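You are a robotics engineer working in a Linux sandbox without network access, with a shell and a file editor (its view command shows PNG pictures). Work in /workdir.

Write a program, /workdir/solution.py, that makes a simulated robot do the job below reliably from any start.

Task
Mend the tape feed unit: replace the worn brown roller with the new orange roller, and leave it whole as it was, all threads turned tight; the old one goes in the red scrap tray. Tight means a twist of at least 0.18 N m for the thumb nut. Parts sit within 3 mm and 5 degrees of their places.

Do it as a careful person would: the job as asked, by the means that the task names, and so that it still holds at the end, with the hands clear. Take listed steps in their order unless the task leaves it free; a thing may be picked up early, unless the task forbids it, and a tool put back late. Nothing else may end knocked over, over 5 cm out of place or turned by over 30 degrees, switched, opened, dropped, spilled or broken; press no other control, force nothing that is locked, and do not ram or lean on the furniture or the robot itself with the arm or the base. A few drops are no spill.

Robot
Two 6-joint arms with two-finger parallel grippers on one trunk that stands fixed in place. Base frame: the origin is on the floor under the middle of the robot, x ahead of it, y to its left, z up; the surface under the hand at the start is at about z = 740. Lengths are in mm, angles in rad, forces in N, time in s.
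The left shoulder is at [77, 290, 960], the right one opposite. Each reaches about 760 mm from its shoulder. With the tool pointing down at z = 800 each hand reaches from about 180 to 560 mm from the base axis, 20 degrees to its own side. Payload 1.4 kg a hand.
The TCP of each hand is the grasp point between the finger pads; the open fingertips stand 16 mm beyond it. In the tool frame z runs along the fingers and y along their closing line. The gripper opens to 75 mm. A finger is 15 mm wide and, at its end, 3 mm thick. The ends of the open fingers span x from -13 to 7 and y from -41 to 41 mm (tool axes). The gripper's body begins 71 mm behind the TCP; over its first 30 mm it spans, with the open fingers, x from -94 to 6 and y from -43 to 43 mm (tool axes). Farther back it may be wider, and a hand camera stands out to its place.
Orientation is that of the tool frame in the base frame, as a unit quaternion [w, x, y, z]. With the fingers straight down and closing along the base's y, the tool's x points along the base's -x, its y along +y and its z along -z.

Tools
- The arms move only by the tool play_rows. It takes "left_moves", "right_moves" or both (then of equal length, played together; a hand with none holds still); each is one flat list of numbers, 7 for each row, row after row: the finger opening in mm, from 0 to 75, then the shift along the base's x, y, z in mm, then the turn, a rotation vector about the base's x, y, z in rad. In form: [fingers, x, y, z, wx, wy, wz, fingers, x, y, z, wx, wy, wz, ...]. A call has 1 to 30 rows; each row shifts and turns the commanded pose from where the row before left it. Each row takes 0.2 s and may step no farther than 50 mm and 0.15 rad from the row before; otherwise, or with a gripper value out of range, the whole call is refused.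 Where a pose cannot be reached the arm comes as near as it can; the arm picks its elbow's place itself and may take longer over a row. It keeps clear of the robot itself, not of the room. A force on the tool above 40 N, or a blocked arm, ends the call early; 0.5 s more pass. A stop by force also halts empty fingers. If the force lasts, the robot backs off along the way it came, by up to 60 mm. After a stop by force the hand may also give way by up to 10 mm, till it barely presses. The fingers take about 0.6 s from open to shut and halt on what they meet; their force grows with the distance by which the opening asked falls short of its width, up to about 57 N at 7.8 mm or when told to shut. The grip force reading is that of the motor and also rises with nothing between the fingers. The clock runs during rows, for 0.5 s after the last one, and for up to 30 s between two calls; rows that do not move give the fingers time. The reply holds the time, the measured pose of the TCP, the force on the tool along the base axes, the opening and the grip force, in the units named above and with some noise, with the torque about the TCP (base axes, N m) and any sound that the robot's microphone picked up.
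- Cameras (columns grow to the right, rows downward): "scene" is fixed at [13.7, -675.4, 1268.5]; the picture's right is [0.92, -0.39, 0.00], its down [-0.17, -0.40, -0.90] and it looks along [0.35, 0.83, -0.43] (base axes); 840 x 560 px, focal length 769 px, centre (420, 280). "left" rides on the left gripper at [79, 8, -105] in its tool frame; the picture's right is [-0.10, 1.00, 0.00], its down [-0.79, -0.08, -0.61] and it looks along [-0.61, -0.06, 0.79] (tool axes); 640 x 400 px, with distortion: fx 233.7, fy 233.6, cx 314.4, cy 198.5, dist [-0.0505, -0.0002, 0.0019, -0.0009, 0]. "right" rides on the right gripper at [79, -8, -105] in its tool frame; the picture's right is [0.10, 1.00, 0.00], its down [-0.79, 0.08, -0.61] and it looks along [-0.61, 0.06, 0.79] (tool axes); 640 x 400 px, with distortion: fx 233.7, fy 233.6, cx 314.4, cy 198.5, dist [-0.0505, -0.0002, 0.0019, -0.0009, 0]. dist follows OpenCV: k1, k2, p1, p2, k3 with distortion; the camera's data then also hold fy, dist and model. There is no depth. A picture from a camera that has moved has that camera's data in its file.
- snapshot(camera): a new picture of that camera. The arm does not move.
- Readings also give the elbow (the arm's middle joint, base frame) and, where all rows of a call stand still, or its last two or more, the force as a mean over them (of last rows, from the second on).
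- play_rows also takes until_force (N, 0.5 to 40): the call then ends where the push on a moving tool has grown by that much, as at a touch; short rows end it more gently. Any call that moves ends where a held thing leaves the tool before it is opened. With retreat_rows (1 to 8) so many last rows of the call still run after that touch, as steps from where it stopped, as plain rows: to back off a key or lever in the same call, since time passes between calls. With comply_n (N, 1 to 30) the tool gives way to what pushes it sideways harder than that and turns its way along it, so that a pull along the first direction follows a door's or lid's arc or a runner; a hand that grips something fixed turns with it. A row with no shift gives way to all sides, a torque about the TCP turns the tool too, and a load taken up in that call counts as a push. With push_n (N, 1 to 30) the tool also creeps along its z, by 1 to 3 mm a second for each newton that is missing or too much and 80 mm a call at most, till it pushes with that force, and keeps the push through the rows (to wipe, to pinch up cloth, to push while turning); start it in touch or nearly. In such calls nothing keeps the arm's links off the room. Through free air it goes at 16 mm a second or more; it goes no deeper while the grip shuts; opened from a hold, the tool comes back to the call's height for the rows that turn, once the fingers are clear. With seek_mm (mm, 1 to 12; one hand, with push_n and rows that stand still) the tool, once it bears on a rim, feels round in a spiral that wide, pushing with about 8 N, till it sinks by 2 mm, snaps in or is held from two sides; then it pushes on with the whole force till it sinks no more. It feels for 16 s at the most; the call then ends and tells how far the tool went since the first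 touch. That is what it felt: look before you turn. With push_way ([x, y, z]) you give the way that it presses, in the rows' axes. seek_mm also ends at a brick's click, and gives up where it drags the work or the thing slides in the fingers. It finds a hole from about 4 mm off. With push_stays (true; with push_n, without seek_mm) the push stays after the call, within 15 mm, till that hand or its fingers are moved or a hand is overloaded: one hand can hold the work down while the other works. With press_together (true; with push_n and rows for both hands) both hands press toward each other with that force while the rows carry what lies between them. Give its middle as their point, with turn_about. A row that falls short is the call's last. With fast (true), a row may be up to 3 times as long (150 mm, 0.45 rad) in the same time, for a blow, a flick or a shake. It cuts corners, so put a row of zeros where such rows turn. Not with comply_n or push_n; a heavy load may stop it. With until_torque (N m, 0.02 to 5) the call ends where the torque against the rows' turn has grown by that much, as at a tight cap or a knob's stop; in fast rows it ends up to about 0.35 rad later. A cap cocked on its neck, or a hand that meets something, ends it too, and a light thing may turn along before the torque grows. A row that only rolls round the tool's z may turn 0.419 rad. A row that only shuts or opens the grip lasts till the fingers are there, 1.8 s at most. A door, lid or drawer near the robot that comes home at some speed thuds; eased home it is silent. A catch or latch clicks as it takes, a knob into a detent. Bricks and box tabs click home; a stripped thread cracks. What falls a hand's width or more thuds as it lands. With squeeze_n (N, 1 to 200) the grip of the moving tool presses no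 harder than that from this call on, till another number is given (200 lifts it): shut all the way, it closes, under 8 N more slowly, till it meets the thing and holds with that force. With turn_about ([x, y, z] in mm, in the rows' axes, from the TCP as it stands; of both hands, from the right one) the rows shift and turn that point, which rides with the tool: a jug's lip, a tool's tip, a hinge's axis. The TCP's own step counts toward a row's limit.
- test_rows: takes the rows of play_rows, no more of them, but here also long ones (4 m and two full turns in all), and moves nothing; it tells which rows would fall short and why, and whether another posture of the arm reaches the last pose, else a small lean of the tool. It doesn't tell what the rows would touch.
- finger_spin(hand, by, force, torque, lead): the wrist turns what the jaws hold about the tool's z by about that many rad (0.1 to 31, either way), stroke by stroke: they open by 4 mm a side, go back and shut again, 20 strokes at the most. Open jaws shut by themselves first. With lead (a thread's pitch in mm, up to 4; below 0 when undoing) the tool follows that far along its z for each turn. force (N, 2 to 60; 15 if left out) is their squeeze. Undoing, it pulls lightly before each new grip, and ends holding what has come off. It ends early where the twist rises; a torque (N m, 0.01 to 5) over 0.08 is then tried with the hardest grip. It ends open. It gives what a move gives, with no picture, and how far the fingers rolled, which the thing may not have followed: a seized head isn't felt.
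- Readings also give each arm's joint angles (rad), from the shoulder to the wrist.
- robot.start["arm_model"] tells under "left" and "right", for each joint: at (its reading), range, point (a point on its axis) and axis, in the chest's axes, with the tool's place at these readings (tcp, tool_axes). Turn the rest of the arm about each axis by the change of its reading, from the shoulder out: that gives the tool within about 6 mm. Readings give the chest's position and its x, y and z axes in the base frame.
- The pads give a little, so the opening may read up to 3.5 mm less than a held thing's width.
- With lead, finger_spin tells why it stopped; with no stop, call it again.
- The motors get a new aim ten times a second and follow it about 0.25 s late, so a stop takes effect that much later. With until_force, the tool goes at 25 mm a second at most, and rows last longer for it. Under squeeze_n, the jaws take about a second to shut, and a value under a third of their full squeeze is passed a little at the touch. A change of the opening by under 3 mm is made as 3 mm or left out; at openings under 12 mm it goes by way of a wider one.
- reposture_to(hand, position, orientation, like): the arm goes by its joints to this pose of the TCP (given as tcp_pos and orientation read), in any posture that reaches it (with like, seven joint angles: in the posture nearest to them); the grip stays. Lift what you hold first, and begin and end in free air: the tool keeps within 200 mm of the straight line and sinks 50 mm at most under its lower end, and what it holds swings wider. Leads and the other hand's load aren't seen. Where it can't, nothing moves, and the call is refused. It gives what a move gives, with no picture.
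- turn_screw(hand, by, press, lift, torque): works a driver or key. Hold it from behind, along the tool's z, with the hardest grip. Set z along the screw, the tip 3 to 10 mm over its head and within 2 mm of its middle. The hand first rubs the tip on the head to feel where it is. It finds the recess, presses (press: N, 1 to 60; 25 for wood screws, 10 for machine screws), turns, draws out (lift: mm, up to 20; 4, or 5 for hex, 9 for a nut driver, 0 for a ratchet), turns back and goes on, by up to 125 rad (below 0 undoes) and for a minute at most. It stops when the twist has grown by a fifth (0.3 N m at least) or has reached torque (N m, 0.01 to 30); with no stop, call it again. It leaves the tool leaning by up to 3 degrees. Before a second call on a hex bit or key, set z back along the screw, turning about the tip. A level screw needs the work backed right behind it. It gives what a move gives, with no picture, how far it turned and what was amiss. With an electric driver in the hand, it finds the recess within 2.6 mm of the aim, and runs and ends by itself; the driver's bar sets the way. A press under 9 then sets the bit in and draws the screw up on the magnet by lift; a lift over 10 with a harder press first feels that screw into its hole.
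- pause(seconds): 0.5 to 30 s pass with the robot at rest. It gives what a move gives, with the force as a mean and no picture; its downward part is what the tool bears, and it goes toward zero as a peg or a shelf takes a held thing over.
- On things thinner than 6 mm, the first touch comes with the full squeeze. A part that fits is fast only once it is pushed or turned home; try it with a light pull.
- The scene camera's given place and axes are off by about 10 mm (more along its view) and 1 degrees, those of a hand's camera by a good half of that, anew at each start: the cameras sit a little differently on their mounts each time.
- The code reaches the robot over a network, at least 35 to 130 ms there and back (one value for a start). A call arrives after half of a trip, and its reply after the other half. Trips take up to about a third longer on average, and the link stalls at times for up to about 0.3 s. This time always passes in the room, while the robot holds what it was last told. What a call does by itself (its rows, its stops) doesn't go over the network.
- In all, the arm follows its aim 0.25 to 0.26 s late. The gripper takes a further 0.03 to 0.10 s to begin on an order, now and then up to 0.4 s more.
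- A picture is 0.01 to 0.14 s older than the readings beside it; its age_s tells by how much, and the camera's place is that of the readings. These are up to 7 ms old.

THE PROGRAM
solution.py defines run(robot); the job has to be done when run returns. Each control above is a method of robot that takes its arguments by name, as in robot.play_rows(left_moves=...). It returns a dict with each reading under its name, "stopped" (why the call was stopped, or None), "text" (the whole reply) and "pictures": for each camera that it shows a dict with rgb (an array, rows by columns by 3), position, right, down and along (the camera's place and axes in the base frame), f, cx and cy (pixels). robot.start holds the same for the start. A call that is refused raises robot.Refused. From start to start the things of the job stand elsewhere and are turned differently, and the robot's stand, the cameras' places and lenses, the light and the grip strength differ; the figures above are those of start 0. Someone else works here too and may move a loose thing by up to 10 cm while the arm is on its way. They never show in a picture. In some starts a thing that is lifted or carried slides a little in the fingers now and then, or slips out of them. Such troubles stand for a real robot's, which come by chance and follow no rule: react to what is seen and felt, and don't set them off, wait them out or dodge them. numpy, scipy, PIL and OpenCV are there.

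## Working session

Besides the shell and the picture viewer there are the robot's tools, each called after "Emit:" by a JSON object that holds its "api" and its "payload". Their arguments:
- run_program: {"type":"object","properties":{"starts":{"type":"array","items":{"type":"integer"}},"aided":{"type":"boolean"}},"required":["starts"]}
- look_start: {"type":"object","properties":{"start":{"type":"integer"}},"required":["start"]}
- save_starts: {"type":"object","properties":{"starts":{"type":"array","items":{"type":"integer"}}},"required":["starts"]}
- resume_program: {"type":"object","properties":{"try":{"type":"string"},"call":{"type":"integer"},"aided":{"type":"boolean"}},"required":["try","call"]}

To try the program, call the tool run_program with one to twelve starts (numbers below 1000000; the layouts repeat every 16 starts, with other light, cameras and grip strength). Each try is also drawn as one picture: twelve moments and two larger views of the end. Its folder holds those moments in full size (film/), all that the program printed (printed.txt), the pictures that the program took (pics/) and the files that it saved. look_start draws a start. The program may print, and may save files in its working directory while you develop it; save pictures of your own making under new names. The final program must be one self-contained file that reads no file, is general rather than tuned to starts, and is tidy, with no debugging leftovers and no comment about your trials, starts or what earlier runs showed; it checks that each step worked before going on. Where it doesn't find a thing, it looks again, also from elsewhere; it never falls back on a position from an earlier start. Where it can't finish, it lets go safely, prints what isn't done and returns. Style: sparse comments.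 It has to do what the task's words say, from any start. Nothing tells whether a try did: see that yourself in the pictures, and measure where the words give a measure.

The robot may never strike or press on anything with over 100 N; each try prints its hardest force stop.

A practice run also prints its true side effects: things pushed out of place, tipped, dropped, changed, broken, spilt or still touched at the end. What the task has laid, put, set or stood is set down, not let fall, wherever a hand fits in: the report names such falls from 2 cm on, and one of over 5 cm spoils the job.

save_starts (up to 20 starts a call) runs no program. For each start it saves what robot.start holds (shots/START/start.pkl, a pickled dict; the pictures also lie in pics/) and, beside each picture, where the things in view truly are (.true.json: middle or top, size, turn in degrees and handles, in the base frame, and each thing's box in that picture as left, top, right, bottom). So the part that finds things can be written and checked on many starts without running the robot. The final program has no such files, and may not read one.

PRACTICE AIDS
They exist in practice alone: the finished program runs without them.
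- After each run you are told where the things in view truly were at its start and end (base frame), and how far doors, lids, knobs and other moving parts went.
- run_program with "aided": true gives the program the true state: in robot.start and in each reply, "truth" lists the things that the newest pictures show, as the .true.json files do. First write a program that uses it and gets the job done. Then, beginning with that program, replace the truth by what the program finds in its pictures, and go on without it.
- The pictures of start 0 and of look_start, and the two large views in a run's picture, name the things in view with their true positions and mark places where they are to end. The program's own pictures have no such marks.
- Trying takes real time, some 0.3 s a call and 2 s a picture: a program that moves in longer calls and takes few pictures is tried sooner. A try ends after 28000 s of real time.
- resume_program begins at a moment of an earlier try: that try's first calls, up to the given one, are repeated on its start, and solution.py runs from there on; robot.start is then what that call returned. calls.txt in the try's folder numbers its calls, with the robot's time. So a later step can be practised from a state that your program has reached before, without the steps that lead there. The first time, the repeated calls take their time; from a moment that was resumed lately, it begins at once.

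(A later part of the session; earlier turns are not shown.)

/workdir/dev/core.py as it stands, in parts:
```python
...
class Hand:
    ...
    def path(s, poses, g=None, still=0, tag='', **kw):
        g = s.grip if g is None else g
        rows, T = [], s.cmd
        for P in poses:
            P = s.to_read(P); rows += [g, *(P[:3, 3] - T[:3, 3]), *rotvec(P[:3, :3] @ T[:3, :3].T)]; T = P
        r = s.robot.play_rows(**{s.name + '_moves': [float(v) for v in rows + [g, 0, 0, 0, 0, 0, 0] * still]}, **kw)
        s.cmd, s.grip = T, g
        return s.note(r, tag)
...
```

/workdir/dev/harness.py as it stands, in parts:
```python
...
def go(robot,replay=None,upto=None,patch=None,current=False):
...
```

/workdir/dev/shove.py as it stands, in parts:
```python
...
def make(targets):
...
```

Emit:
{"api": "run_program", "payload": {"starts": [348,332,316,300,350,334,318,302,353,337,346,342], "aided": true}}

```text
start 348: the program ran to its end; ended at 17 s after 12 calls; force stops 0; side effects: none; picture: runs/070_start348/film.png
truly, at the start (base frame, mm): blue pinch roller middle [467.0, -153.0, 794.0], turned -90.0 degrees; orange roller middle [453.0, -289.0, 751.0], turned 117.0 degrees; bearing bridge middle [467.0, -137.0, 814.0], turned -90.0 degrees; thumb nut middle [467.0, -75.0, 826.0], turned -90.0 degrees; thumb nut middle [467.0, -199.0, 826.0], turned -90.0 degrees; worn brown roller middle [467.0, -120.0, 791.0], turned -90.0 degrees; red scrap tray inside top [517.0, 163.0, 744.0], turned -87.0 degrees; leaflet middle [641.0, -170.0, 873.0], turned -84.0 degrees; red scrap tray middle [517.0, 163.0, 757.0], turned -87.0 degrees
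truly, at the end (base frame, mm): blue pinch roller middle [467.0, -153.0, 794.0], turned -90.0 degrees; orange roller middle [453.0, -289.0, 751.0], turned 117.0 degrees; bearing bridge middle [467.0, -137.0, 814.0], turned -90.0 degrees; thumb nut middle [467.0, -75.0, 826.0], turned -90.0 degrees; thumb nut middle [467.0, -199.0, 826.0], turned -90.0 degrees; worn brown roller middle [467.0, -120.0, 791.0], turned -90.0 degrees; red scrap tray inside top [517.0, 163.0, 744.0], turned -87.0 degrees; leaflet middle [641.0, -170.0, 873.0], turned -84.0 degrees; red scrap tray middle [517.0, 163.0, 757.0], turned -87.0 degrees
Trying:

start 332: the program ran to its end; ended at 18 s after 12 calls; force stops 0; side effects: none; picture: runs/070_start332/film.png
truly, at the start (base frame, mm): blue pinch roller middle [467.0, -153.0, 794.0], turned -90.0 degrees; orange roller middle [453.0, -289.0, 751.0], turned 117.0 degrees; bearing bridge middle [467.0, -137.0, 814.0], turned -90.0 degrees; thumb nut middle [467.0, -75.0, 826.0], turned -90.0 degrees; thumb nut middle [467.0, -199.0, 826.0], turned -90.0 degrees; worn brown roller middle [467.0, -120.0, 791.0], turned -90.0 degrees; red scrap tray inside top [517.0, 163.0, 744.0], turned -87.0 degrees; red scrap tray middle [517.0, 163.0, 757.0], turned -87.0 degrees; leaflet middle [641.0, -170.0, 873.0], turned -84.0 degrees
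truly, at the end (base frame, mm): blue pinch roller middle [467.0, -153.0, 794.0], turned -90.0 degrees; orange roller middle [453.0, -289.0, 751.0], turned 117.0 degrees; bearing bridge middle [467.0, -137.0, 814.0], turned -90.0 degrees; thumb nut middle [467.0, -75.0, 826.0], turned -90.0 degrees; thumb nut middle [467.0, -199.0, 826.0], turned -90.0 degrees; worn brown roller middle [467.0, -120.0, 791.0], turned -90.0 degrees; red scrap tray inside top [517.0, 163.0, 744.0], turned -87.0 degrees; leaflet middle [641.0, -170.0, 873.0], turned -84.0 degrees; red scrap tray middle [517.0, 163.0, 757.0], turned -87.0 degrees
Trying:

start 316: the program ran to its end; ended at 18 s after 12 calls; force stops 0; side effects: none; picture: runs/070_start316/film.png
truly, at the start (base frame, mm): blue pinch roller middle [467.0, -153.0, 794.0], turned -90.0 degrees; orange roller middle [453.0, -289.0, 751.0], turned 117.0 degrees; bearing bridge middle [467.0, -137.0, 814.0], turned -90.0 degrees; thumb nut middle [467.0, -75.0, 826.0], turned -90.0 degrees; thumb nut middle [467.0, -199.0, 826.0], turned -90.0 degrees; worn brown roller middle [467.0, -120.0, 791.0], turned -90.0 degrees; red scrap tray inside top [517.0, 163.0, 744.0], turned -87.0 degrees; leaflet middle [641.0, -170.0, 873.0], turned -84.0 degrees; red scrap tray middle [517.0, 163.0, 757.0], turned -87.0 degrees
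truly, at the end (base frame, mm): blue pinch roller middle [467.0, -153.0, 794.0], turned -90.0 degrees; orange roller middle [453.0, -289.0, 751.0], turned 117.0 degrees; bearing bridge middle [467.0, -137.0, 814.0], turned -90.0 degrees; thumb nut middle [467.0, -75.0, 826.0], turned -90.0 degrees; thumb nut middle [467.0, -199.0, 826.0], turned -90.0 degrees; worn brown roller middle [467.0, -120.0, 791.0], turned -90.0 degrees; red scrap tray inside top [517.0, 163.0, 744.0], turned -87.0 degrees; leaflet middle [641.0, -170.0, 873.0], turned -84.0 degrees; red scrap tray middle [517.0, 163.0, 757.0], turned -87.0 degrees
Trying:

start 300: the program ran to its end; ended at 17 s after 12 calls; force stops 0; side effects: none; picture: runs/070_start300/film.png
truly, at the start (base frame, mm): blue pinch roller middle [467.0, -153.0, 794.0], turned -90.0 degrees; orange roller middle [453.0, -289.0, 751.0], turned 117.0 degrees; bearing bridge middle [467.0, -137.0, 814.0], turned -90.0 degrees; thumb nut middle [467.0, -75.0, 826.0], turned -90.0 degrees; thumb nut middle [467.0, -199.0, 826.0], turned -90.0 degrees; worn brown roller middle [467.0, -120.0, 791.0], turned -90.0 degrees; red scrap tray inside top [517.0, 163.0, 744.0], turned -87.0 degrees; red scrap tray middle [517.0, 163.0, 757.0], turned -87.0 degrees; leaflet middle [641.0, -170.0, 873.0], turned -84.0 degrees
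truly, at the end (base frame, mm): blue pinch roller middle [467.0, -153.0, 794.0], turned -90.0 degrees; orange roller middle [453.0, -289.0, 751.0], turned 117.0 degrees; bearing bridge middle [467.0, -137.0, 814.0], turned -90.0 degrees; thumb nut middle [467.0, -75.0, 826.0], turned -90.0 degrees; thumb nut middle [467.0, -199.0, 826.0], turned -90.0 degrees; worn brown roller middle [467.0, -120.0, 791.0], turned -90.0 degrees; red scrap tray inside top [517.0, 163.0, 744.0], turned -87.0 degrees; leaflet middle [641.0, -170.0, 873.0], turned -84.0 degrees; red scrap tray middle [517.0, 163.0, 757.0], turned -87.0 degrees
Trying:

start 350: the program ran to its end; ended at 30 s after 17 calls; force stops 0; side effects: none; picture: runs/070_start350/film.png
truly, at the start (base frame, mm): blue pinch roller middle [467.0, -3.0, 794.0], turned -90.0 degrees; orange roller middle [331.0, -33.0, 751.0], turned 159.0 degrees; bearing bridge middle [467.0, 13.0, 814.0], turned -90.0 degrees; thumb nut middle [467.0, 75.0, 826.0], turned -90.0 degrees; thumb nut middle [467.0, -49.0, 826.0], turned -90.0 degrees; worn brown roller middle [467.0, 30.0, 791.0], turned -90.0 degrees; red scrap tray inside top [517.0, 313.0, 744.0], turned -87.0 degrees; red scrap tray middle [517.0, 313.0, 757.0], turned -87.0 degrees; leaflet middle [680.0, -123.0, 873.0], turned -79.0 degrees
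truly, at the end (base frame, mm): blue pinch roller middle [467.0, -3.0, 794.0], turned -90.0 degrees; orange roller middle [331.0, -33.0, 751.0], turned 159.0 degrees; bearing bridge middle [467.0, 13.0, 814.0], turned -90.0 degrees; thumb nut middle [467.0, 75.0, 826.0], turned -90.0 degrees; thumb nut middle [467.0, -49.0, 826.0], turned -90.0 degrees; worn brown roller middle [467.0, 30.0, 791.0], turned -90.0 degrees; red scrap tray inside top [517.0, 313.0, 744.0], turned -87.0 degrees; red scrap tray middle [517.0, 313.0, 757.0], turned -87.0 degrees; leaflet middle [680.0, -123.0, 873.0], turned -79.0 degrees
Trying:

start 334: the program ran to its end; ended at 26 s after 15 calls; force stops 0; side effects: none; picture: runs/070_start334/film.png
truly, at the start (base frame, mm): blue pinch roller middle [467.0, -3.0, 794.0], turned -90.0 degrees; orange roller middle [331.0, -33.0, 751.0], turned 159.0 degrees; bearing bridge middle [467.0, 13.0, 814.0], turned -90.0 degrees; thumb nut middle [467.0, 75.0, 826.0], turned -90.0 degrees; thumb nut middle [467.0, -49.0, 826.0], turned -90.0 degrees; worn brown roller middle [467.0, 30.0, 791.0], turned -90.0 degrees; red scrap tray inside top [517.0, 313.0, 744.0], turned -87.0 degrees; red scrap tray middle [517.0, 313.0, 757.0], turned -87.0 degrees
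truly, at the end (base frame, mm): blue pinch roller middle [467.0, -3.0, 794.0], turned -90.0 degrees; orange roller middle [331.0, -33.0, 751.0], turned 159.0 degrees; bearing bridge middle [467.0, 13.0, 814.0], turned -90.0 degrees; thumb nut middle [467.0, 75.0, 826.0], turned -90.0 degrees; thumb nut middle [467.0, -49.0, 826.0], turned -90.0 degrees; worn brown roller middle [467.0, 30.0, 791.0], turned -90.0 degrees; red scrap tray inside top [517.0, 313.0, 744.0], turned -87.0 degrees; red scrap tray middle [517.0, 313.0, 757.0], turned -87.0 degrees; leaflet middle [680.0, -123.0, 873.0], turned -79.0 degrees
Trying:

start 318: the program ran to its end; ended at 24 s after 15 calls; force stops 0; side effects: none; picture: runs/070_start318/film.png
truly, at the start (base frame, mm): blue pinch roller middle [467.0, -3.0, 794.0], turned -90.0 degrees; orange roller middle [331.0, -33.0, 751.0], turned 159.0 degrees; bearing bridge middle [467.0, 13.0, 814.0], turned -90.0 degrees; thumb nut middle [467.0, 75.0, 826.0], turned -90.0 degrees; thumb nut middle [467.0, -49.0, 826.0], turned -90.0 degrees; worn brown roller middle [467.0, 30.0, 791.0], turned -90.0 degrees; red scrap tray inside top [517.0, 313.0, 744.0], turned -87.0 degrees; red scrap tray middle [517.0, 313.0, 757.0], turned -87.0 degrees; leaflet middle [680.0, -123.0, 873.0], turned -79.0 degrees
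truly, at the end (base frame, mm): blue pinch roller middle [467.0, -3.0, 794.0], turned -90.0 degrees; orange roller middle [331.0, -33.0, 751.0], turned 159.0 degrees; bearing bridge middle [467.0, 13.0, 814.0], turned -90.0 degrees; thumb nut middle [467.0, 75.0, 826.0], turned -90.0 degrees; thumb nut middle [467.0, -49.0, 826.0], turned -90.0 degrees; worn brown roller middle [467.0, 30.0, 791.0], turned -90.0 degrees; red scrap tray inside top [517.0, 313.0, 744.0], turned -87.0 degrees; red scrap tray middle [517.0, 313.0, 757.0], turned -87.0 degrees; leaflet middle [680.0, -123.0, 873.0], turned -79.0 degrees
Trying:

start 302: the program ran to its end; ended at 28 s after 17 calls; force stops 0; side effects: none; picture: runs/070_start302/film.png
truly, at the start (base frame, mm): blue pinch roller middle [467.0, -3.0, 794.0], turned -90.0 degrees; orange roller middle [331.0, -33.0, 751.0], turned 159.0 degrees; bearing bridge middle [467.0, 13.0, 814.0], turned -90.0 degrees; thumb nut middle [467.0, 75.0, 826.0], turned -90.0 degrees; thumb nut middle [467.0, -49.0, 826.0], turned -90.0 degrees; worn brown roller middle [467.0, 30.0, 791.0], turned -90.0 degrees; red scrap tray inside top [517.0, 313.0, 744.0], turned -87.0 degrees; red scrap tray middle [517.0, 313.0, 757.0], turned -87.0 degrees; leaflet middle [680.0, -123.0, 873.0], turned -79.0 degrees
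truly, at the end (base frame, mm): blue pinch roller middle [467.0, -3.0, 794.0], turned -90.0 degrees; orange roller middle [331.0, -33.0, 751.0], turned 159.0 degrees; bearing bridge middle [467.0, 13.0, 814.0], turned -90.0 degrees; thumb nut middle [467.0, 75.0, 826.0], turned -90.0 degrees; thumb nut middle [467.0, -49.0, 826.0], turned -90.0 degrees; worn brown roller middle [467.0, 30.0, 791.0], turned -90.0 degrees; red scrap tray inside top [517.0, 313.0, 744.0], turned -87.0 degrees; red scrap tray middle [517.0, 313.0, 757.0], turned -87.0 degrees; leaflet middle [680.0, -123.0, 873.0], turned -79.0 degrees
Trying:

start 353: the program ran to its end; ended at 25 s after 15 calls; force stops 0; side effects: none; picture: runs/070_start353/film.png
truly, at the start (base frame, mm): blue pinch roller middle [467.0, -3.0, 794.0], turned -90.0 degrees; orange roller middle [363.0, -53.0, 751.0], turned -35.0 degrees; bearing bridge middle [467.0, 13.0, 814.0], turned -90.0 degrees; thumb nut middle [467.0, 75.0, 826.0], turned -90.0 degrees; thumb nut middle [467.0, -49.0, 826.0], turned -90.0 degrees; worn brown roller middle [467.0, 30.0, 791.0], turned -90.0 degrees; red scrap tray inside top [517.0, 313.0, 744.0], turned -87.0 degrees; red scrap tray middle [517.0, 313.0, 757.0], turned -87.0 degrees; leaflet middle [709.0, 56.0, 873.0], turned -89.0 degrees
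truly, at the end (base frame, mm): blue pinch roller middle [467.0, -3.0, 794.0], turned -90.0 degrees; orange roller middle [363.0, -53.0, 751.0], turned -35.0 degrees; bearing bridge middle [467.0, 13.0, 814.0], turned -90.0 degrees; thumb nut middle [467.0, 75.0, 826.0], turned -90.0 degrees; thumb nut middle [467.0, -49.0, 826.0], turned -90.0 degrees; worn brown roller middle [467.0, 30.0, 791.0], turned -90.0 degrees; red scrap tray inside top [517.0, 313.0, 744.0], turned -87.0 degrees; leaflet middle [709.0, 56.0, 873.0], turned -89.0 degrees; red scrap tray middle [517.0, 313.0, 757.0], turned -87.0 degrees
Trying:

start 337: the program ran to its end; ended at 27 s after 15 calls; force stops 0; side effects: none; picture: runs/070_start337/film.png
truly, at the start (base frame, mm): blue pinch roller middle [467.0, -3.0, 794.0], turned -90.0 degrees; orange roller middle [363.0, -53.0, 751.0], turned -35.0 degrees; bearing bridge middle [467.0, 13.0, 814.0], turned -90.0 degrees; thumb nut middle [467.0, 75.0, 826.0], turned -90.0 degrees; thumb nut middle [467.0, -49.0, 826.0], turned -90.0 degrees; worn brown roller middle [467.0, 30.0, 791.0], turned -90.0 degrees; red scrap tray inside top [517.0, 313.0, 744.0], turned -87.0 degrees; red scrap tray middle [517.0, 313.0, 757.0], turned -87.0 degrees; leaflet middle [709.0, 57.0, 873.0], turned -89.0 degrees
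truly, at the end (base frame, mm): blue pinch roller middle [467.0, -3.0, 794.0], turned -90.0 degrees; orange roller middle [363.0, -53.0, 751.0], turned -35.0 degrees; bearing bridge middle [467.0, 13.0, 814.0], turned -90.0 degrees; thumb nut middle [467.0, 75.0, 826.0], turned -90.0 degrees; thumb nut middle [467.0, -49.0, 826.0], turned -90.0 degrees; worn brown roller middle [467.0, 30.0, 791.0], turned -90.0 degrees; red scrap tray inside top [517.0, 313.0, 744.0], turned -87.0 degrees; leaflet middle [709.0, 57.0, 873.0], turned -89.0 degrees; red scrap tray middle [517.0, 313.0, 757.0], turned -87.0 degrees
Trying:

start 346: the program ran to its end; ended at 25 s after 15 calls; force stops 0; side effects: none; picture: runs/070_start346/film.png
truly, at the start (base frame, mm): blue pinch roller middle [417.0, -53.0, 794.0], turned -90.0 degrees; orange roller middle [362.0, -219.0, 751.0], turned -71.0 degrees; bearing bridge middle [417.0, -37.0, 814.0], turned -90.0 degrees; thumb nut middle [417.0, 25.0, 826.0], turned -90.0 degrees; thumb nut middle [417.0, -99.0, 826.0], turned -90.0 degrees; worn brown roller middle [417.0, -20.0, 791.0], turned -90.0 degrees; red scrap tray inside top [467.0, 263.0, 744.0], turned -87.0 degrees; red scrap tray middle [467.0, 263.0, 757.0], turned -87.0 degrees; leaflet middle [616.0, -80.0, 873.0], turned -93.0 degrees
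truly, at the end (base frame, mm): blue pinch roller middle [417.0, -53.0, 794.0], turned -90.0 degrees; orange roller middle [362.0, -219.0, 751.0], turned -71.0 degrees; bearing bridge middle [417.0, -37.0, 814.0], turned -90.0 degrees; thumb nut middle [417.0, 25.0, 826.0], turned -90.0 degrees; thumb nut middle [417.0, -99.0, 826.0], turned -90.0 degrees; worn brown roller middle [417.0, -20.0, 791.0], turned -90.0 degrees; red scrap tray inside top [467.0, 263.0, 744.0], turned -87.0 degrees; leaflet middle [616.0, -80.0, 873.0], turned -93.0 degrees; red scrap tray middle [467.0, 263.0, 757.0], turned -87.0 degrees
Trying:

start 342: the program ran to its end; ended at 22 s after 13 calls; force stops 0; side effects: none; picture: runs/070_start342/film.png
truly, at the start (base frame, mm): blue pinch roller middle [417.0, -53.0, 794.0], turned -90.0 degrees; orange roller middle [352.0, -196.0, 751.0], turned -86.0 degrees; bearing bridge middle [417.0, -37.0, 814.0], turned -90.0 degrees; thumb nut middle [417.0, 25.0, 826.0], turned -90.0 degrees; thumb nut middle [417.0, -99.0, 826.0], turned -90.0 degrees; worn brown roller middle [417.0, -20.0, 791.0], turned -90.0 degrees; red scrap tray inside top [467.0, 263.0, 744.0], turned -87.0 degrees; red scrap tray middle [467.0, 263.0, 757.0], turned -87.0 degrees
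truly, at the end (base frame, mm): blue pinch roller middle [417.0, -53.0, 794.0], turned -90.0 degrees; orange roller middle [352.0, -196.0, 751.0], turned -86.0 degrees; bearing bridge middle [417.0, -37.0, 814.0], turned -90.0 degrees; thumb nut middle [417.0, 25.0, 826.0], turned -90.0 degrees; thumb nut middle [417.0, -99.0, 826.0], turned -90.0 degrees; worn brown roller middle [417.0, -20.0, 791.0], turned -90.0 degrees; red scrap tray inside top [467.0, 263.0, 744.0], turned -87.0 degrees; red scrap tray middle [467.0, 263.0, 757.0], turned -87.0 degrees; leaflet middle [754.0, -107.0, 873.0], turned -96.0 degrees
Trying:
```

```bash
cd /workdir && for d in runs/070_*; do echo -n "$d "; grep "^Trying" $d/details.txt; done; grep -h "look\|spot" runs/070_start350/details.txt | cut -c1-220
```

```text
runs/070_start300 Trying: r+0.94/0.82 l+0.96/0.80 r True 2mm 0.6deg r True 4mm 1.8deg [-1.9  0.9] 74365
runs/070_start302 Trying: r-0.94/0.85 r+0.98/1.00 l-0.94/0.87 l+0.99/1.00 r True 3mm 0.5deg l True 4mm 1.2deg [2.5 3.7] 76280
runs/070_start316 Trying: r+0.91/0.71 l+0.92/0.65 r True 6mm 1.1deg r True 4mm 1.7deg [-6.8  4.5] 72790
runs/070_start318 Trying: r+0.93/1.00 l-0.88/0.90 l+0.96/1.00 r True 3mm 0.4deg l True 4mm 0.4deg [1.6 1.8] 72810
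runs/070_start332 Trying: r+0.91/0.77 l+0.89/0.69 r True 5mm 1.2deg r True 3mm 1.3deg [-4.8  4.4] 74784
runs/070_start334 Trying: r+0.92/0.95 l-0.89/0.81 l+0.99/1.00 r True 3mm 0.3deg l True 5mm 1.1deg [-1.1  1.4] 75295
runs/070_start337 Trying: r+0.96/1.00 l-0.89/0.86 l+0.99/1.00 r True 2mm 0.4deg l True 5mm 0.7deg [-4.6 -4.5] 77454
runs/070_start342 Trying: r+0.97/0.92 l+0.95/0.85 r True 1mm 0.9deg l True 1mm 1.5deg [-7.   5.7] 81321
runs/070_start346 Trying: r+0.98/0.92 l+0.97/1.00 r True 3mm 0.5deg l True 7mm 1.2deg [ 1. -0.] 72974
runs/070_start348 Trying: r+0.93/0.76 l+0.89/0.70 r True 5mm 1.2deg r True 3mm 1.5deg [-6.5  3.6] 72977
runs/070_start350 Trying: r-0.89/0.86 r+0.97/1.00 l-0.89/0.84 l+0.96/1.00 r True 3mm 0.5deg l True 5mm 0.5deg [3.1 4.2] 71950
runs/070_start353 Trying: r+0.95/0.91 l-0.92/0.86 l+0.98/1.00 r True 1mm 0.3deg l True 6mm 0.9deg [-3.8 -4.8] 76727
#2 look survey fing 0.96(0.88)/1.00 sighted False shift [0. 0. 0.] [0. 0. 0.]
#4 look survey  sighted False shift [0. 0. 0.] [0. 0. 0.]
     spot scrap tray True unit 0.96(0.92)/1.00 unit 0.97(0.93)/1.00 tray 1.00(0.92)/1.00 [ 50.9 302.6 -41.1] err [ 0.9  3.1 -0.6] tilt 0/0
     spot orange roller False [30] roll 1.00(0.98)/0.14 roll 0.55(0.51)/0.40 roll 0.55(0.51)/0.40  
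#6 look survey  sighted False shift [ 0.   0.  -0.6] [ 1.2  0.2 -0.5]
     spot orange roller True roll 1.00(0.97)/1.00 [-146.7  -45.5  -48.4] err [-10.7   1.   -8.4] tilt 0/0
#8 look survey fing 0.96(0.93)/1.00 sighted False shift [0. 0. 0.] [0. 0. 0.]
#10 look survey unit 0.96(0.84)/1.00 sighted True shift [-0.3 -0.1 -1.6] [ 1.8 -0.6 -1.9]
#12 look survey  sighted False shift [-0.3 -0.1 -1.6] [ 1.8 -0.7 -1.9]
#14 look  unit 1.00(0.99)/0.45 sighted True shift [ 3.2 -0.6 -0.1] [ 1.5  0.3 -0.7]
#17 look  unit 0.91(0.88)/0.94 sighted True shift [2.9 3.2 0.6] [ 1.2 -0.9 -2. ]
```

```bash
cd /workdir && cat dev/drops.py dev/shove.py | cut -c1-200; cat > solution.py <<'E'
import sys; sys.path.insert(0,'/workdir/dev')
import harness, deck
def run(robot): harness.go(robot,patch=deck.make())
E
```

```text
"""Dev only: lets held parts fall at random moments, to practise the recovery."""
import numpy as np
def make(chance,most=5):
    def patch(m,rec):
        seed=int(abs(sum(rec.start['left_tcp_pos'])*1e3+sum(rec.start['right_tcp_pos'])*7e4)); rng=np.random.default_rng(seed)
        play=m.Hand.play; st=dict(left=None,count=0,was={})
        def p(h,steps,**o):
            if not h.holding:
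                st['was'][h.name]=False; return play(h,steps,**o)
            if not st['was'].get(h.name):
                st['was'][h.name]=True
                c=chance.get(h.part.name,0)
                st['left']=(int(rng.integers(3,16)) if rng.random()<.7 else int(rng.integers(16,60))) if rng.random()<c and st['count']<most else None
            if st['left'] is None or o: return play(h,steps,**o)
            if st['left']>len(steps): st['left']-=len(steps); return play(h,steps,**o)
            k=st['left']; st['left']=None; st['count']+=1
            if play(h,steps[:k]): return True
            print(f'Trying FORCED DROP of {h.part.name} at {(m.inv(rec.job.unit.pose)@h.load_pose())[:3,3].round()} #{rec.n}')
            h.holding=False; play(h,[(h.width+7,None)]); h.holding=True
            return play(h,[(0,None)])
        m.Hand.play=p
    return patch
"""Dev only: pushes a parked part toward the deck before it is fetched, unknown to the job."""
import numpy as np
def make(targets):
    def patch(m,rec):
        put=m.Job.put_on; done=[]
        seed=int(abs(rec.start['left_tcp_pos'][0]*10)+abs(rec.start['right_tcp_pos'][1]*10)); target=targets[seed%len(targets)]
        def put_on(s,part):
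            if part is s.bridge and not done:
                done.append(1); old=part.pose.copy(); plan=m.Job.plan_nudge
                tr=[t for t in rec.start['truth'] if t['name']=='bearing bridge'][0]['centre']; off=tr[0]-s.unit.pose[0,3]
                slant=[0.]
                def p2(s,part):
                    f=part.footing(); way=np.array([-1.,0,0]); tip=f-27*way+2*m.UP; stroke=(14+f[0]+off-(target if slant[0] else 228))*way
                    starts=[m.pose(tip-m.TIP*R[:,2],R) for R in [m.turn([0,slant[0],0])@m.hand_pose(m.UP,y,0)[:3,:3] for y in (-np.pi/2,np.pi/2)]]
                    M=np.array([np.minimum(h.margin(starts,0),h.margin([m.pose(stroke)@P for P in starts],0))-.001*abs(h.side*150-f[1]) for h in s.hands])
                    return s.hands[M.max(1).argmax()],starts[M.max(0).argmax()],stroke
                m.Job.plan_nudge=p2
                try: s.nudge(part); slant[0]=.45; s.nudge(part)
                finally: m.Job.plan_nudge=plan
                print('Trying: shoved to',target,(part.pose[:2,3]+[off,0]).round(),round(np.degrees(m.yaw_of(part.pose)))); part.pose=old
            return put(s,part)
        m.Job.put_on=put_on
    return patch
```

Emit:
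{"api": "run_program", "payload": {"starts": [355,338,335,325,320,329], "aided": true}}

```text
start 355: the program ran to its end; ended at 655 s after 374 calls; force stops 0; side effects: none; picture: runs/071_start355/film.png
truly, at the start (base frame, mm): blue pinch roller middle [367.0, -103.0, 794.0], turned -90.0 degrees; orange roller middle [237.0, -138.0, 751.0], turned 128.0 degrees; bearing bridge middle [367.0, -87.0, 814.0], turned -90.0 degrees; thumb nut middle [367.0, -25.0, 826.0], turned -90.0 degrees; thumb nut middle [367.0, -149.0, 826.0], turned -90.0 degrees; worn brown roller middle [367.0, -70.0, 791.0], turned -90.0 degrees; red scrap tray inside top [417.0, 213.0, 744.0], turned -87.0 degrees; red scrap tray middle [417.0, 213.0, 757.0], turned -87.0 degrees; leaflet middle [648.0, -213.0, 873.0], turned -97.0 degrees
truly, at the end (base frame, mm): blue pinch roller middle [367.0, -103.0, 794.0], turned -90.0 degrees; orange roller middle [367.0, -70.0, 791.0], turned -170.0 degrees; bearing bridge middle [367.0, -87.0, 814.0], turned -90.0 degrees; thumb nut middle [367.0, -25.0, 826.0], turned -38.0 degrees; thumb nut middle [367.0, -149.0, 826.0], turned -78.0 degrees; worn brown roller middle [420.0, 208.0, 755.0], turned -91.0 degrees; red scrap tray inside top [417.0, 213.0, 744.0], turned -87.0 degrees; red scrap tray middle [417.0, 213.0, 757.0], turned -87.0 degrees; leaflet middle [648.0, -213.0, 873.0], turned -97.0 degrees
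Trying again: the bridge slipped out of the fingers.
Trying: relocated to [[186.0, -114.0, 751.0]] edge 167 off -0.9
Trying again: the bridge slipped out of the fingers.

start 338: the program ran to its end; ended at 596 s after 364 calls; force stops 0; side effects: none; picture: runs/071_start338/film.png
truly, at the start (base frame, mm): blue pinch roller middle [367.0, 47.0, 794.0], turned -90.0 degrees; orange roller middle [226.0, 15.0, 751.0], turned 153.0 degrees; bearing bridge middle [367.0, 63.0, 814.0], turned -90.0 degrees; thumb nut middle [367.0, 125.0, 826.0], turned -90.0 degrees; thumb nut middle [367.0, 1.0, 826.0], turned -90.0 degrees; worn brown roller middle [367.0, 80.0, 791.0], turned -90.0 degrees; red scrap tray inside top [417.0, 363.0, 744.0], turned -87.0 degrees; red scrap tray middle [417.0, 363.0, 757.0], turned -87.0 degrees; leaflet middle [660.0, -12.0, 873.0], turned -86.0 degrees
truly, at the end (base frame, mm): blue pinch roller middle [367.0, 47.0, 794.0], turned -90.0 degrees; orange roller middle [367.0, 80.0, 791.0], turned 179.0 degrees; bearing bridge middle [367.0, 63.0, 814.0], turned -90.0 degrees; thumb nut middle [367.0, 125.0, 826.0], turned 121.0 degrees; thumb nut middle [367.0, 1.0, 826.0], turned -143.0 degrees; worn brown roller middle [424.0, 365.0, 755.0], turned -76.0 degrees; red scrap tray inside top [418.0, 363.0, 744.0], turned -87.0 degrees; red scrap tray middle [418.0, 363.0, 757.0], turned -87.0 degrees
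Trying again: the thumb nut slipped out of the fingers.
Trying again: the fingers missed the orange roller.

start 335: the program ran to its end; ended at 615 s after 376 calls; force stops 0; side effects: none; picture: runs/071_start335/film.png
truly, at the start (base frame, mm): blue pinch roller middle [367.0, 47.0, 794.0], turned -90.0 degrees; orange roller middle [215.0, 18.0, 751.0], turned -36.0 degrees; bearing bridge middle [367.0, 63.0, 814.0], turned -90.0 degrees; thumb nut middle [367.0, 125.0, 826.0], turned -90.0 degrees; thumb nut middle [367.0, 1.0, 826.0], turned -90.0 degrees; worn brown roller middle [367.0, 80.0, 791.0], turned -90.0 degrees; red scrap tray inside top [417.0, 363.0, 744.0], turned -87.0 degrees; red scrap tray middle [417.0, 363.0, 757.0], turned -87.0 degrees; leaflet middle [656.0, 37.0, 873.0], turned -79.0 degrees
truly, at the end (base frame, mm): blue pinch roller middle [367.0, 47.0, 794.0], turned -90.0 degrees; orange roller middle [367.0, 80.0, 791.0], turned -23.0 degrees; bearing bridge middle [367.0, 64.0, 814.0], turned -90.0 degrees; thumb nut middle [367.0, 125.0, 826.0], turned -99.0 degrees; thumb nut middle [367.0, 1.0, 826.0], turned -83.0 degrees; worn brown roller middle [413.0, 372.0, 755.0], turned -69.0 degrees; red scrap tray inside top [417.0, 363.0, 744.0], turned -87.0 degrees; red scrap tray middle [417.0, 363.0, 757.0], turned -87.0 degrees
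Trying: relocated to [[188.0, -6.0, 751.0]] edge 147 off -8.2
Trying again: the orange roller does not show from close by.

start 325: the program ran to its end; ended at 621 s after 373 calls; force stops 0; side effects: none; picture: runs/071_start325/film.png
truly, at the start (base frame, mm): blue pinch roller middle [367.0, -103.0, 794.0], turned -90.0 degrees; orange roller middle [273.0, -149.0, 751.0], turned 33.0 degrees; bearing bridge middle [367.0, -87.0, 814.0], turned -90.0 degrees; thumb nut middle [367.0, -25.0, 826.0], turned -90.0 degrees; thumb nut middle [367.0, -149.0, 826.0], turned -90.0 degrees; worn brown roller middle [367.0, -70.0, 791.0], turned -90.0 degrees; red scrap tray inside top [417.0, 213.0, 744.0], turned -87.0 degrees; red scrap tray middle [417.0, 213.0, 757.0], turned -87.0 degrees; leaflet middle [684.0, -154.0, 873.0], turned -78.0 degrees
truly, at the end (base frame, mm): blue pinch roller middle [367.0, -103.0, 794.0], turned -90.0 degrees; orange roller middle [367.0, -70.0, 791.0], turned -105.0 degrees; bearing bridge middle [367.0, -87.0, 814.0], turned -90.0 degrees; thumb nut middle [367.0, -25.0, 826.0], turned -10.0 degrees; thumb nut middle [367.0, -149.0, 826.0], turned -74.0 degrees; worn brown roller middle [413.0, 216.0, 755.0], turned -89.0 degrees; red scrap tray inside top [416.0, 213.0, 744.0], turned -87.0 degrees; red scrap tray middle [416.0, 213.0, 757.0], turned -87.0 degrees
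Trying: relocated to [[186.0, -122.0, 751.0]] edge 163 off 0.4

start 320: the program ran to its end; ended at 632 s after 376 calls; force stops 0; side effects: none; picture: runs/071_start320/film.png
truly, at the start (base frame, mm): blue pinch roller middle [367.0, -53.0, 794.0], turned -90.0 degrees; orange roller middle [273.0, 4.0, 751.0], turned 21.0 degrees; bearing bridge middle [367.0, -37.0, 814.0], turned -90.0 degrees; thumb nut middle [367.0, 25.0, 826.0], turned -90.0 degrees; thumb nut middle [367.0, -99.0, 826.0], turned -90.0 degrees; worn brown roller middle [367.0, -20.0, 791.0], turned -90.0 degrees; red scrap tray inside top [417.0, 263.0, 744.0], turned -87.0 degrees; red scrap tray middle [417.0, 263.0, 757.0], turned -87.0 degrees; leaflet middle [566.0, -110.0, 873.0], turned -94.0 degrees
truly, at the end (base frame, mm): blue pinch roller middle [367.0, -53.0, 794.0], turned -90.0 degrees; orange roller middle [367.0, -20.0, 791.0], turned -174.0 degrees; bearing bridge middle [367.0, -37.0, 814.0], turned -90.0 degrees; thumb nut middle [367.0, 25.0, 826.0], turned -89.0 degrees; thumb nut middle [367.0, -99.0, 826.0], turned 92.0 degrees; worn brown roller middle [416.0, 266.0, 755.0], turned -90.0 degrees; red scrap tray inside top [417.0, 263.0, 744.0], turned -87.0 degrees; red scrap tray middle [417.0, 263.0, 757.0], turned -87.0 degrees; leaflet middle [566.0, -110.0, 873.0], turned -94.0 degrees
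Trying: relocated to [[180.0, 28.0, 751.0]] edge 153 off 2.8

start 329: the program ran to its end; ended at 662 s after 387 calls; force stops 0; side effects: none; picture: runs/071_start329/film.png
truly, at the start (base frame, mm): blue pinch roller middle [367.0, -53.0, 794.0], turned -90.0 degrees; orange roller middle [274.0, -220.0, 751.0], turned 95.0 degrees; bearing bridge middle [367.0, -37.0, 814.0], turned -90.0 degrees; thumb nut middle [367.0, 25.0, 826.0], turned -90.0 degrees; thumb nut middle [367.0, -99.0, 826.0], turned -90.0 degrees; worn brown roller middle [367.0, -20.0, 791.0], turned -90.0 degrees; red scrap tray inside top [417.0, 263.0, 744.0], turned -87.0 degrees; red scrap tray middle [417.0, 263.0, 757.0], turned -87.0 degrees; leaflet middle [642.0, -138.0, 873.0], turned -83.0 degrees
truly, at the end (base frame, mm): blue pinch roller middle [367.0, -53.0, 794.0], turned -90.0 degrees; orange roller middle [367.0, -20.0, 791.0], turned 123.0 degrees; bearing bridge middle [367.0, -37.0, 814.0], turned -90.0 degrees; thumb nut middle [367.0, 25.0, 826.0], turned 29.0 degrees; thumb nut middle [367.0, -99.0, 826.0], turned 165.0 degrees; worn brown roller middle [417.0, 266.0, 755.0], turned -90.0 degrees; red scrap tray inside top [417.0, 263.0, 744.0], turned -87.0 degrees; red scrap tray middle [417.0, 263.0, 757.0], turned -87.0 degrees; leaflet middle [642.0, -138.0, 873.0], turned -83.0 degrees
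Trying: relocated to [[173.0, -196.0, 751.0]] edge 160 off -4.9
Trying again: the thumb nut does not show from close by.
```

```bash
cd /workdir && grep -B12 -A8 "fingers missed" runs/071_start338/details.txt | cut -c1-210; echo ------; grep -B8 -A10 "does not show from" runs/071_start329/details.txt | cut -c1-210
```

```text
Done: put the worn roller in the scrap tray.
#132 235.1 l move<travel pad [301.2 380.3 970.4] yaw -0 F [ 1.1 -0.3 -2.2] tq -0.05 g 46.2  
#133 238.5 r move<travel pad [216.4  18.9 863.6] yaw -60 F [-0.9 -1.1  1.4] tq -0.01 g 46.0  
#134 look find<close_in<pick unit 0.50(0.48)/0.59 unit 0.90(0.87)/0.52 sighted True shift [ 7.4 -7.6 -8.5] [-2.3  4.2  0.8]
     spot orange roller True roll 1.00(1.00)/1.00 [-139.7  -48.   -40. ] err [1.3 0.5 0. ] tilt 0/0
#135 239.8 r move<travel pad [220.1  18.  776.8] yaw -60 F [ 0.8 -0.5  3.3] tq 0.03 g 46.0  
#136 look close_in<pick unit 0.93(0.91)/0.57 sighted True shift [11.7 -8.8 -9.5] [-2.   4.6  1.3]
     spot orange roller True roll 0.00(0.00)/0.00 roll 1.00(1.00)/1.00 [-124.   -59.9  -40. ] err [-5.   5.6 -0. ] tilt 0/0
#137 241.4 r move<close_in pad [232.1   8.4 760.7] yaw -60 F [-0.1  0.2  1.5] tq -0.01 g 46.0  
#138 242.5 r move<close_in pad [232.6   8.1 754.8] yaw -60 F [-3.   0.1  2.4] tq -0.03 g 46.0  
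#139 244.9 r shut<pick pad [232.5   8.4 754. ] yaw -60 F [ 0.9  1.4 -0.2] tq -0.05 g 0.0  
#140 246.1 r release<shut pad [232.5   8.5 754. ] yaw -60 F [ 0.8  1.7 -0.6] tq -0.01 g 45.4  
Trying again: the fingers missed the orange roller.
#141 248.2 r move<recover pad [232.3   7.8 863.4] yaw -60 F [ 0.6 -0.2 -2.7] tq -0.02 g 45.4  
#142 look find<recover unit 0.86(0.81)/0.59 unit 0.82(0.81)/0.59 sighted True shift [ 5.3 -5.9 -5.7] [-3.1  3.7  0.4]
     lift None roll 0.12(0.03)/1.00 
     spot orange roller True roll 1.00(1.00)/0.82 [ -68.4 -101.1  -39.9] err [0.6 0.4 0.1] tilt 0/0
#143 252.3 r move<travel pad [288.1 -32.5 919.4] yaw 0 F [3.  4.6 0.7] tq -0.04 g 45.4  
#144 look look_closer<recover unit 0.96(0.92)/1.00 sighted True shift [ 5.4 -6.1 -7.2] [-3.9  3.9  0.5]
     spot orange roller True roll 1.00(0.99)/1.00 [ -68.4 -100.9  -39.8] err [0.6 0.6 0.2] tilt 0/0
#145 254.9 r move<travel pad [290.9 -32.4 865.4] yaw 60 F [-3.2 -2.6 -0.5] tq -0.02 g 45.4  
------
Done: screw the first thumb nut tight.
#312 518.0 r move<travel pad [ 303.  -378.7  968.8] yaw 0 F [-3.   0.6 -0.6] tq 0.0 g 39.8  
#313 520.9 l move<travel pad [336.9 106.8 866.7] yaw 60 F [-3.9  3.3  0.1] tq -0.04 g 41.1  
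#314 look find<close_in<pick unit 1.00(0.98)/0.41 sighted True shift [ 1.5 -5.1  3.5] [-0.7 -0.8 -1.5]
     spot thumb nut True nut 1.00(0.97)/1.00 [-35.  145.4 -40.9] err [-0.   0.9 -0.9] tilt 0/0
#315 522.4 l move<travel pad [337.5 107.  780.6] yaw 60 F [-1.2 -0.6  1.9] tq -0.02 g 41.1  
#316 look close_in<pick<fetch unit 0.87(0.86)/0.43 sighted True shift [ 2.3 -4.1  3. ] [-0.6 -0.9 -1.4]
     spot thumb nut False [80] nut 0.90(0.88)/0.45 nut 0.80(0.77)/0.40 nut 0.74(0.70)/0.33  
Trying again: the thumb nut does not show from close by.
#317 525.9 l move<recover pad [338.4 107.7 860.7] yaw 60 F [ 0.5  0.7 -3. ] tq -0.02 g 41.1  
#318 526.9 l move<travel pad [337.9 106.  862.4] yaw 60 F [ 2.6 -2.3 -1.7] tq -0.03 g 41.1  
#319 look find<close_in<pick unit 1.00(1.00)/0.37 sighted True shift [ 2.3 -5.1  1.8] [-0.3 -0.9 -1.4]
     spot thumb nut True nut 0.00(0.00)/0.00 nut 1.00(0.98)/1.00 [ 23.7 178.9 -41.4] err [ 0.7  1.4 -1.4] tilt 0/0
#320 531.2 l move<travel pad [395.  139.1 864.6] yaw -59 F [ 1.5 -1.9  0.7] tq -0.01 g 41.1  
#321 look find<close_in<pick  sighted False shift [ 2.3 -5.1  1.8] [-0.3 -0.9 -1.4]
     spot thumb nut True [26] nut 1.00(0.93)/1.00 nut 0.74(0.72)/1.00 nut 0.71(0.71)/1.00 [ 24.4 171.5 -50. ] err [  1.4  -6.  -10. ] tilt 0/0
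#322 533.1 l move<travel pad [395.4 132.5 773.3] yaw -60 F [-1.1  1.   2.4] tq -0.04 g 41.1  
#323 look close_in<pick<fetch  sighted False shift [ 2.3 -5.1  1.8] [-0.3 -0.9 -1.4]
     spot thumb nut True [26] nut 0.96(0.94)/1.00 nut 0.65(0.64)/1.00 nut 0.61(0.59)/1.00 [ 22.1 172.1 -43.2] err [-0.9 -5.4 -3.2] tilt 0/0
```

```bash
cd /workdir && cat > solution.py <<'E'
import sys; sys.path.insert(0,'/workdir/dev')
import harness, drops
def run(robot): harness.go(robot,patch=drops.make({'thumb nut':.5,'bridge':.4,'orange roller':.5,'worn roller':.4},4))
E
```

```text
(no output)
```

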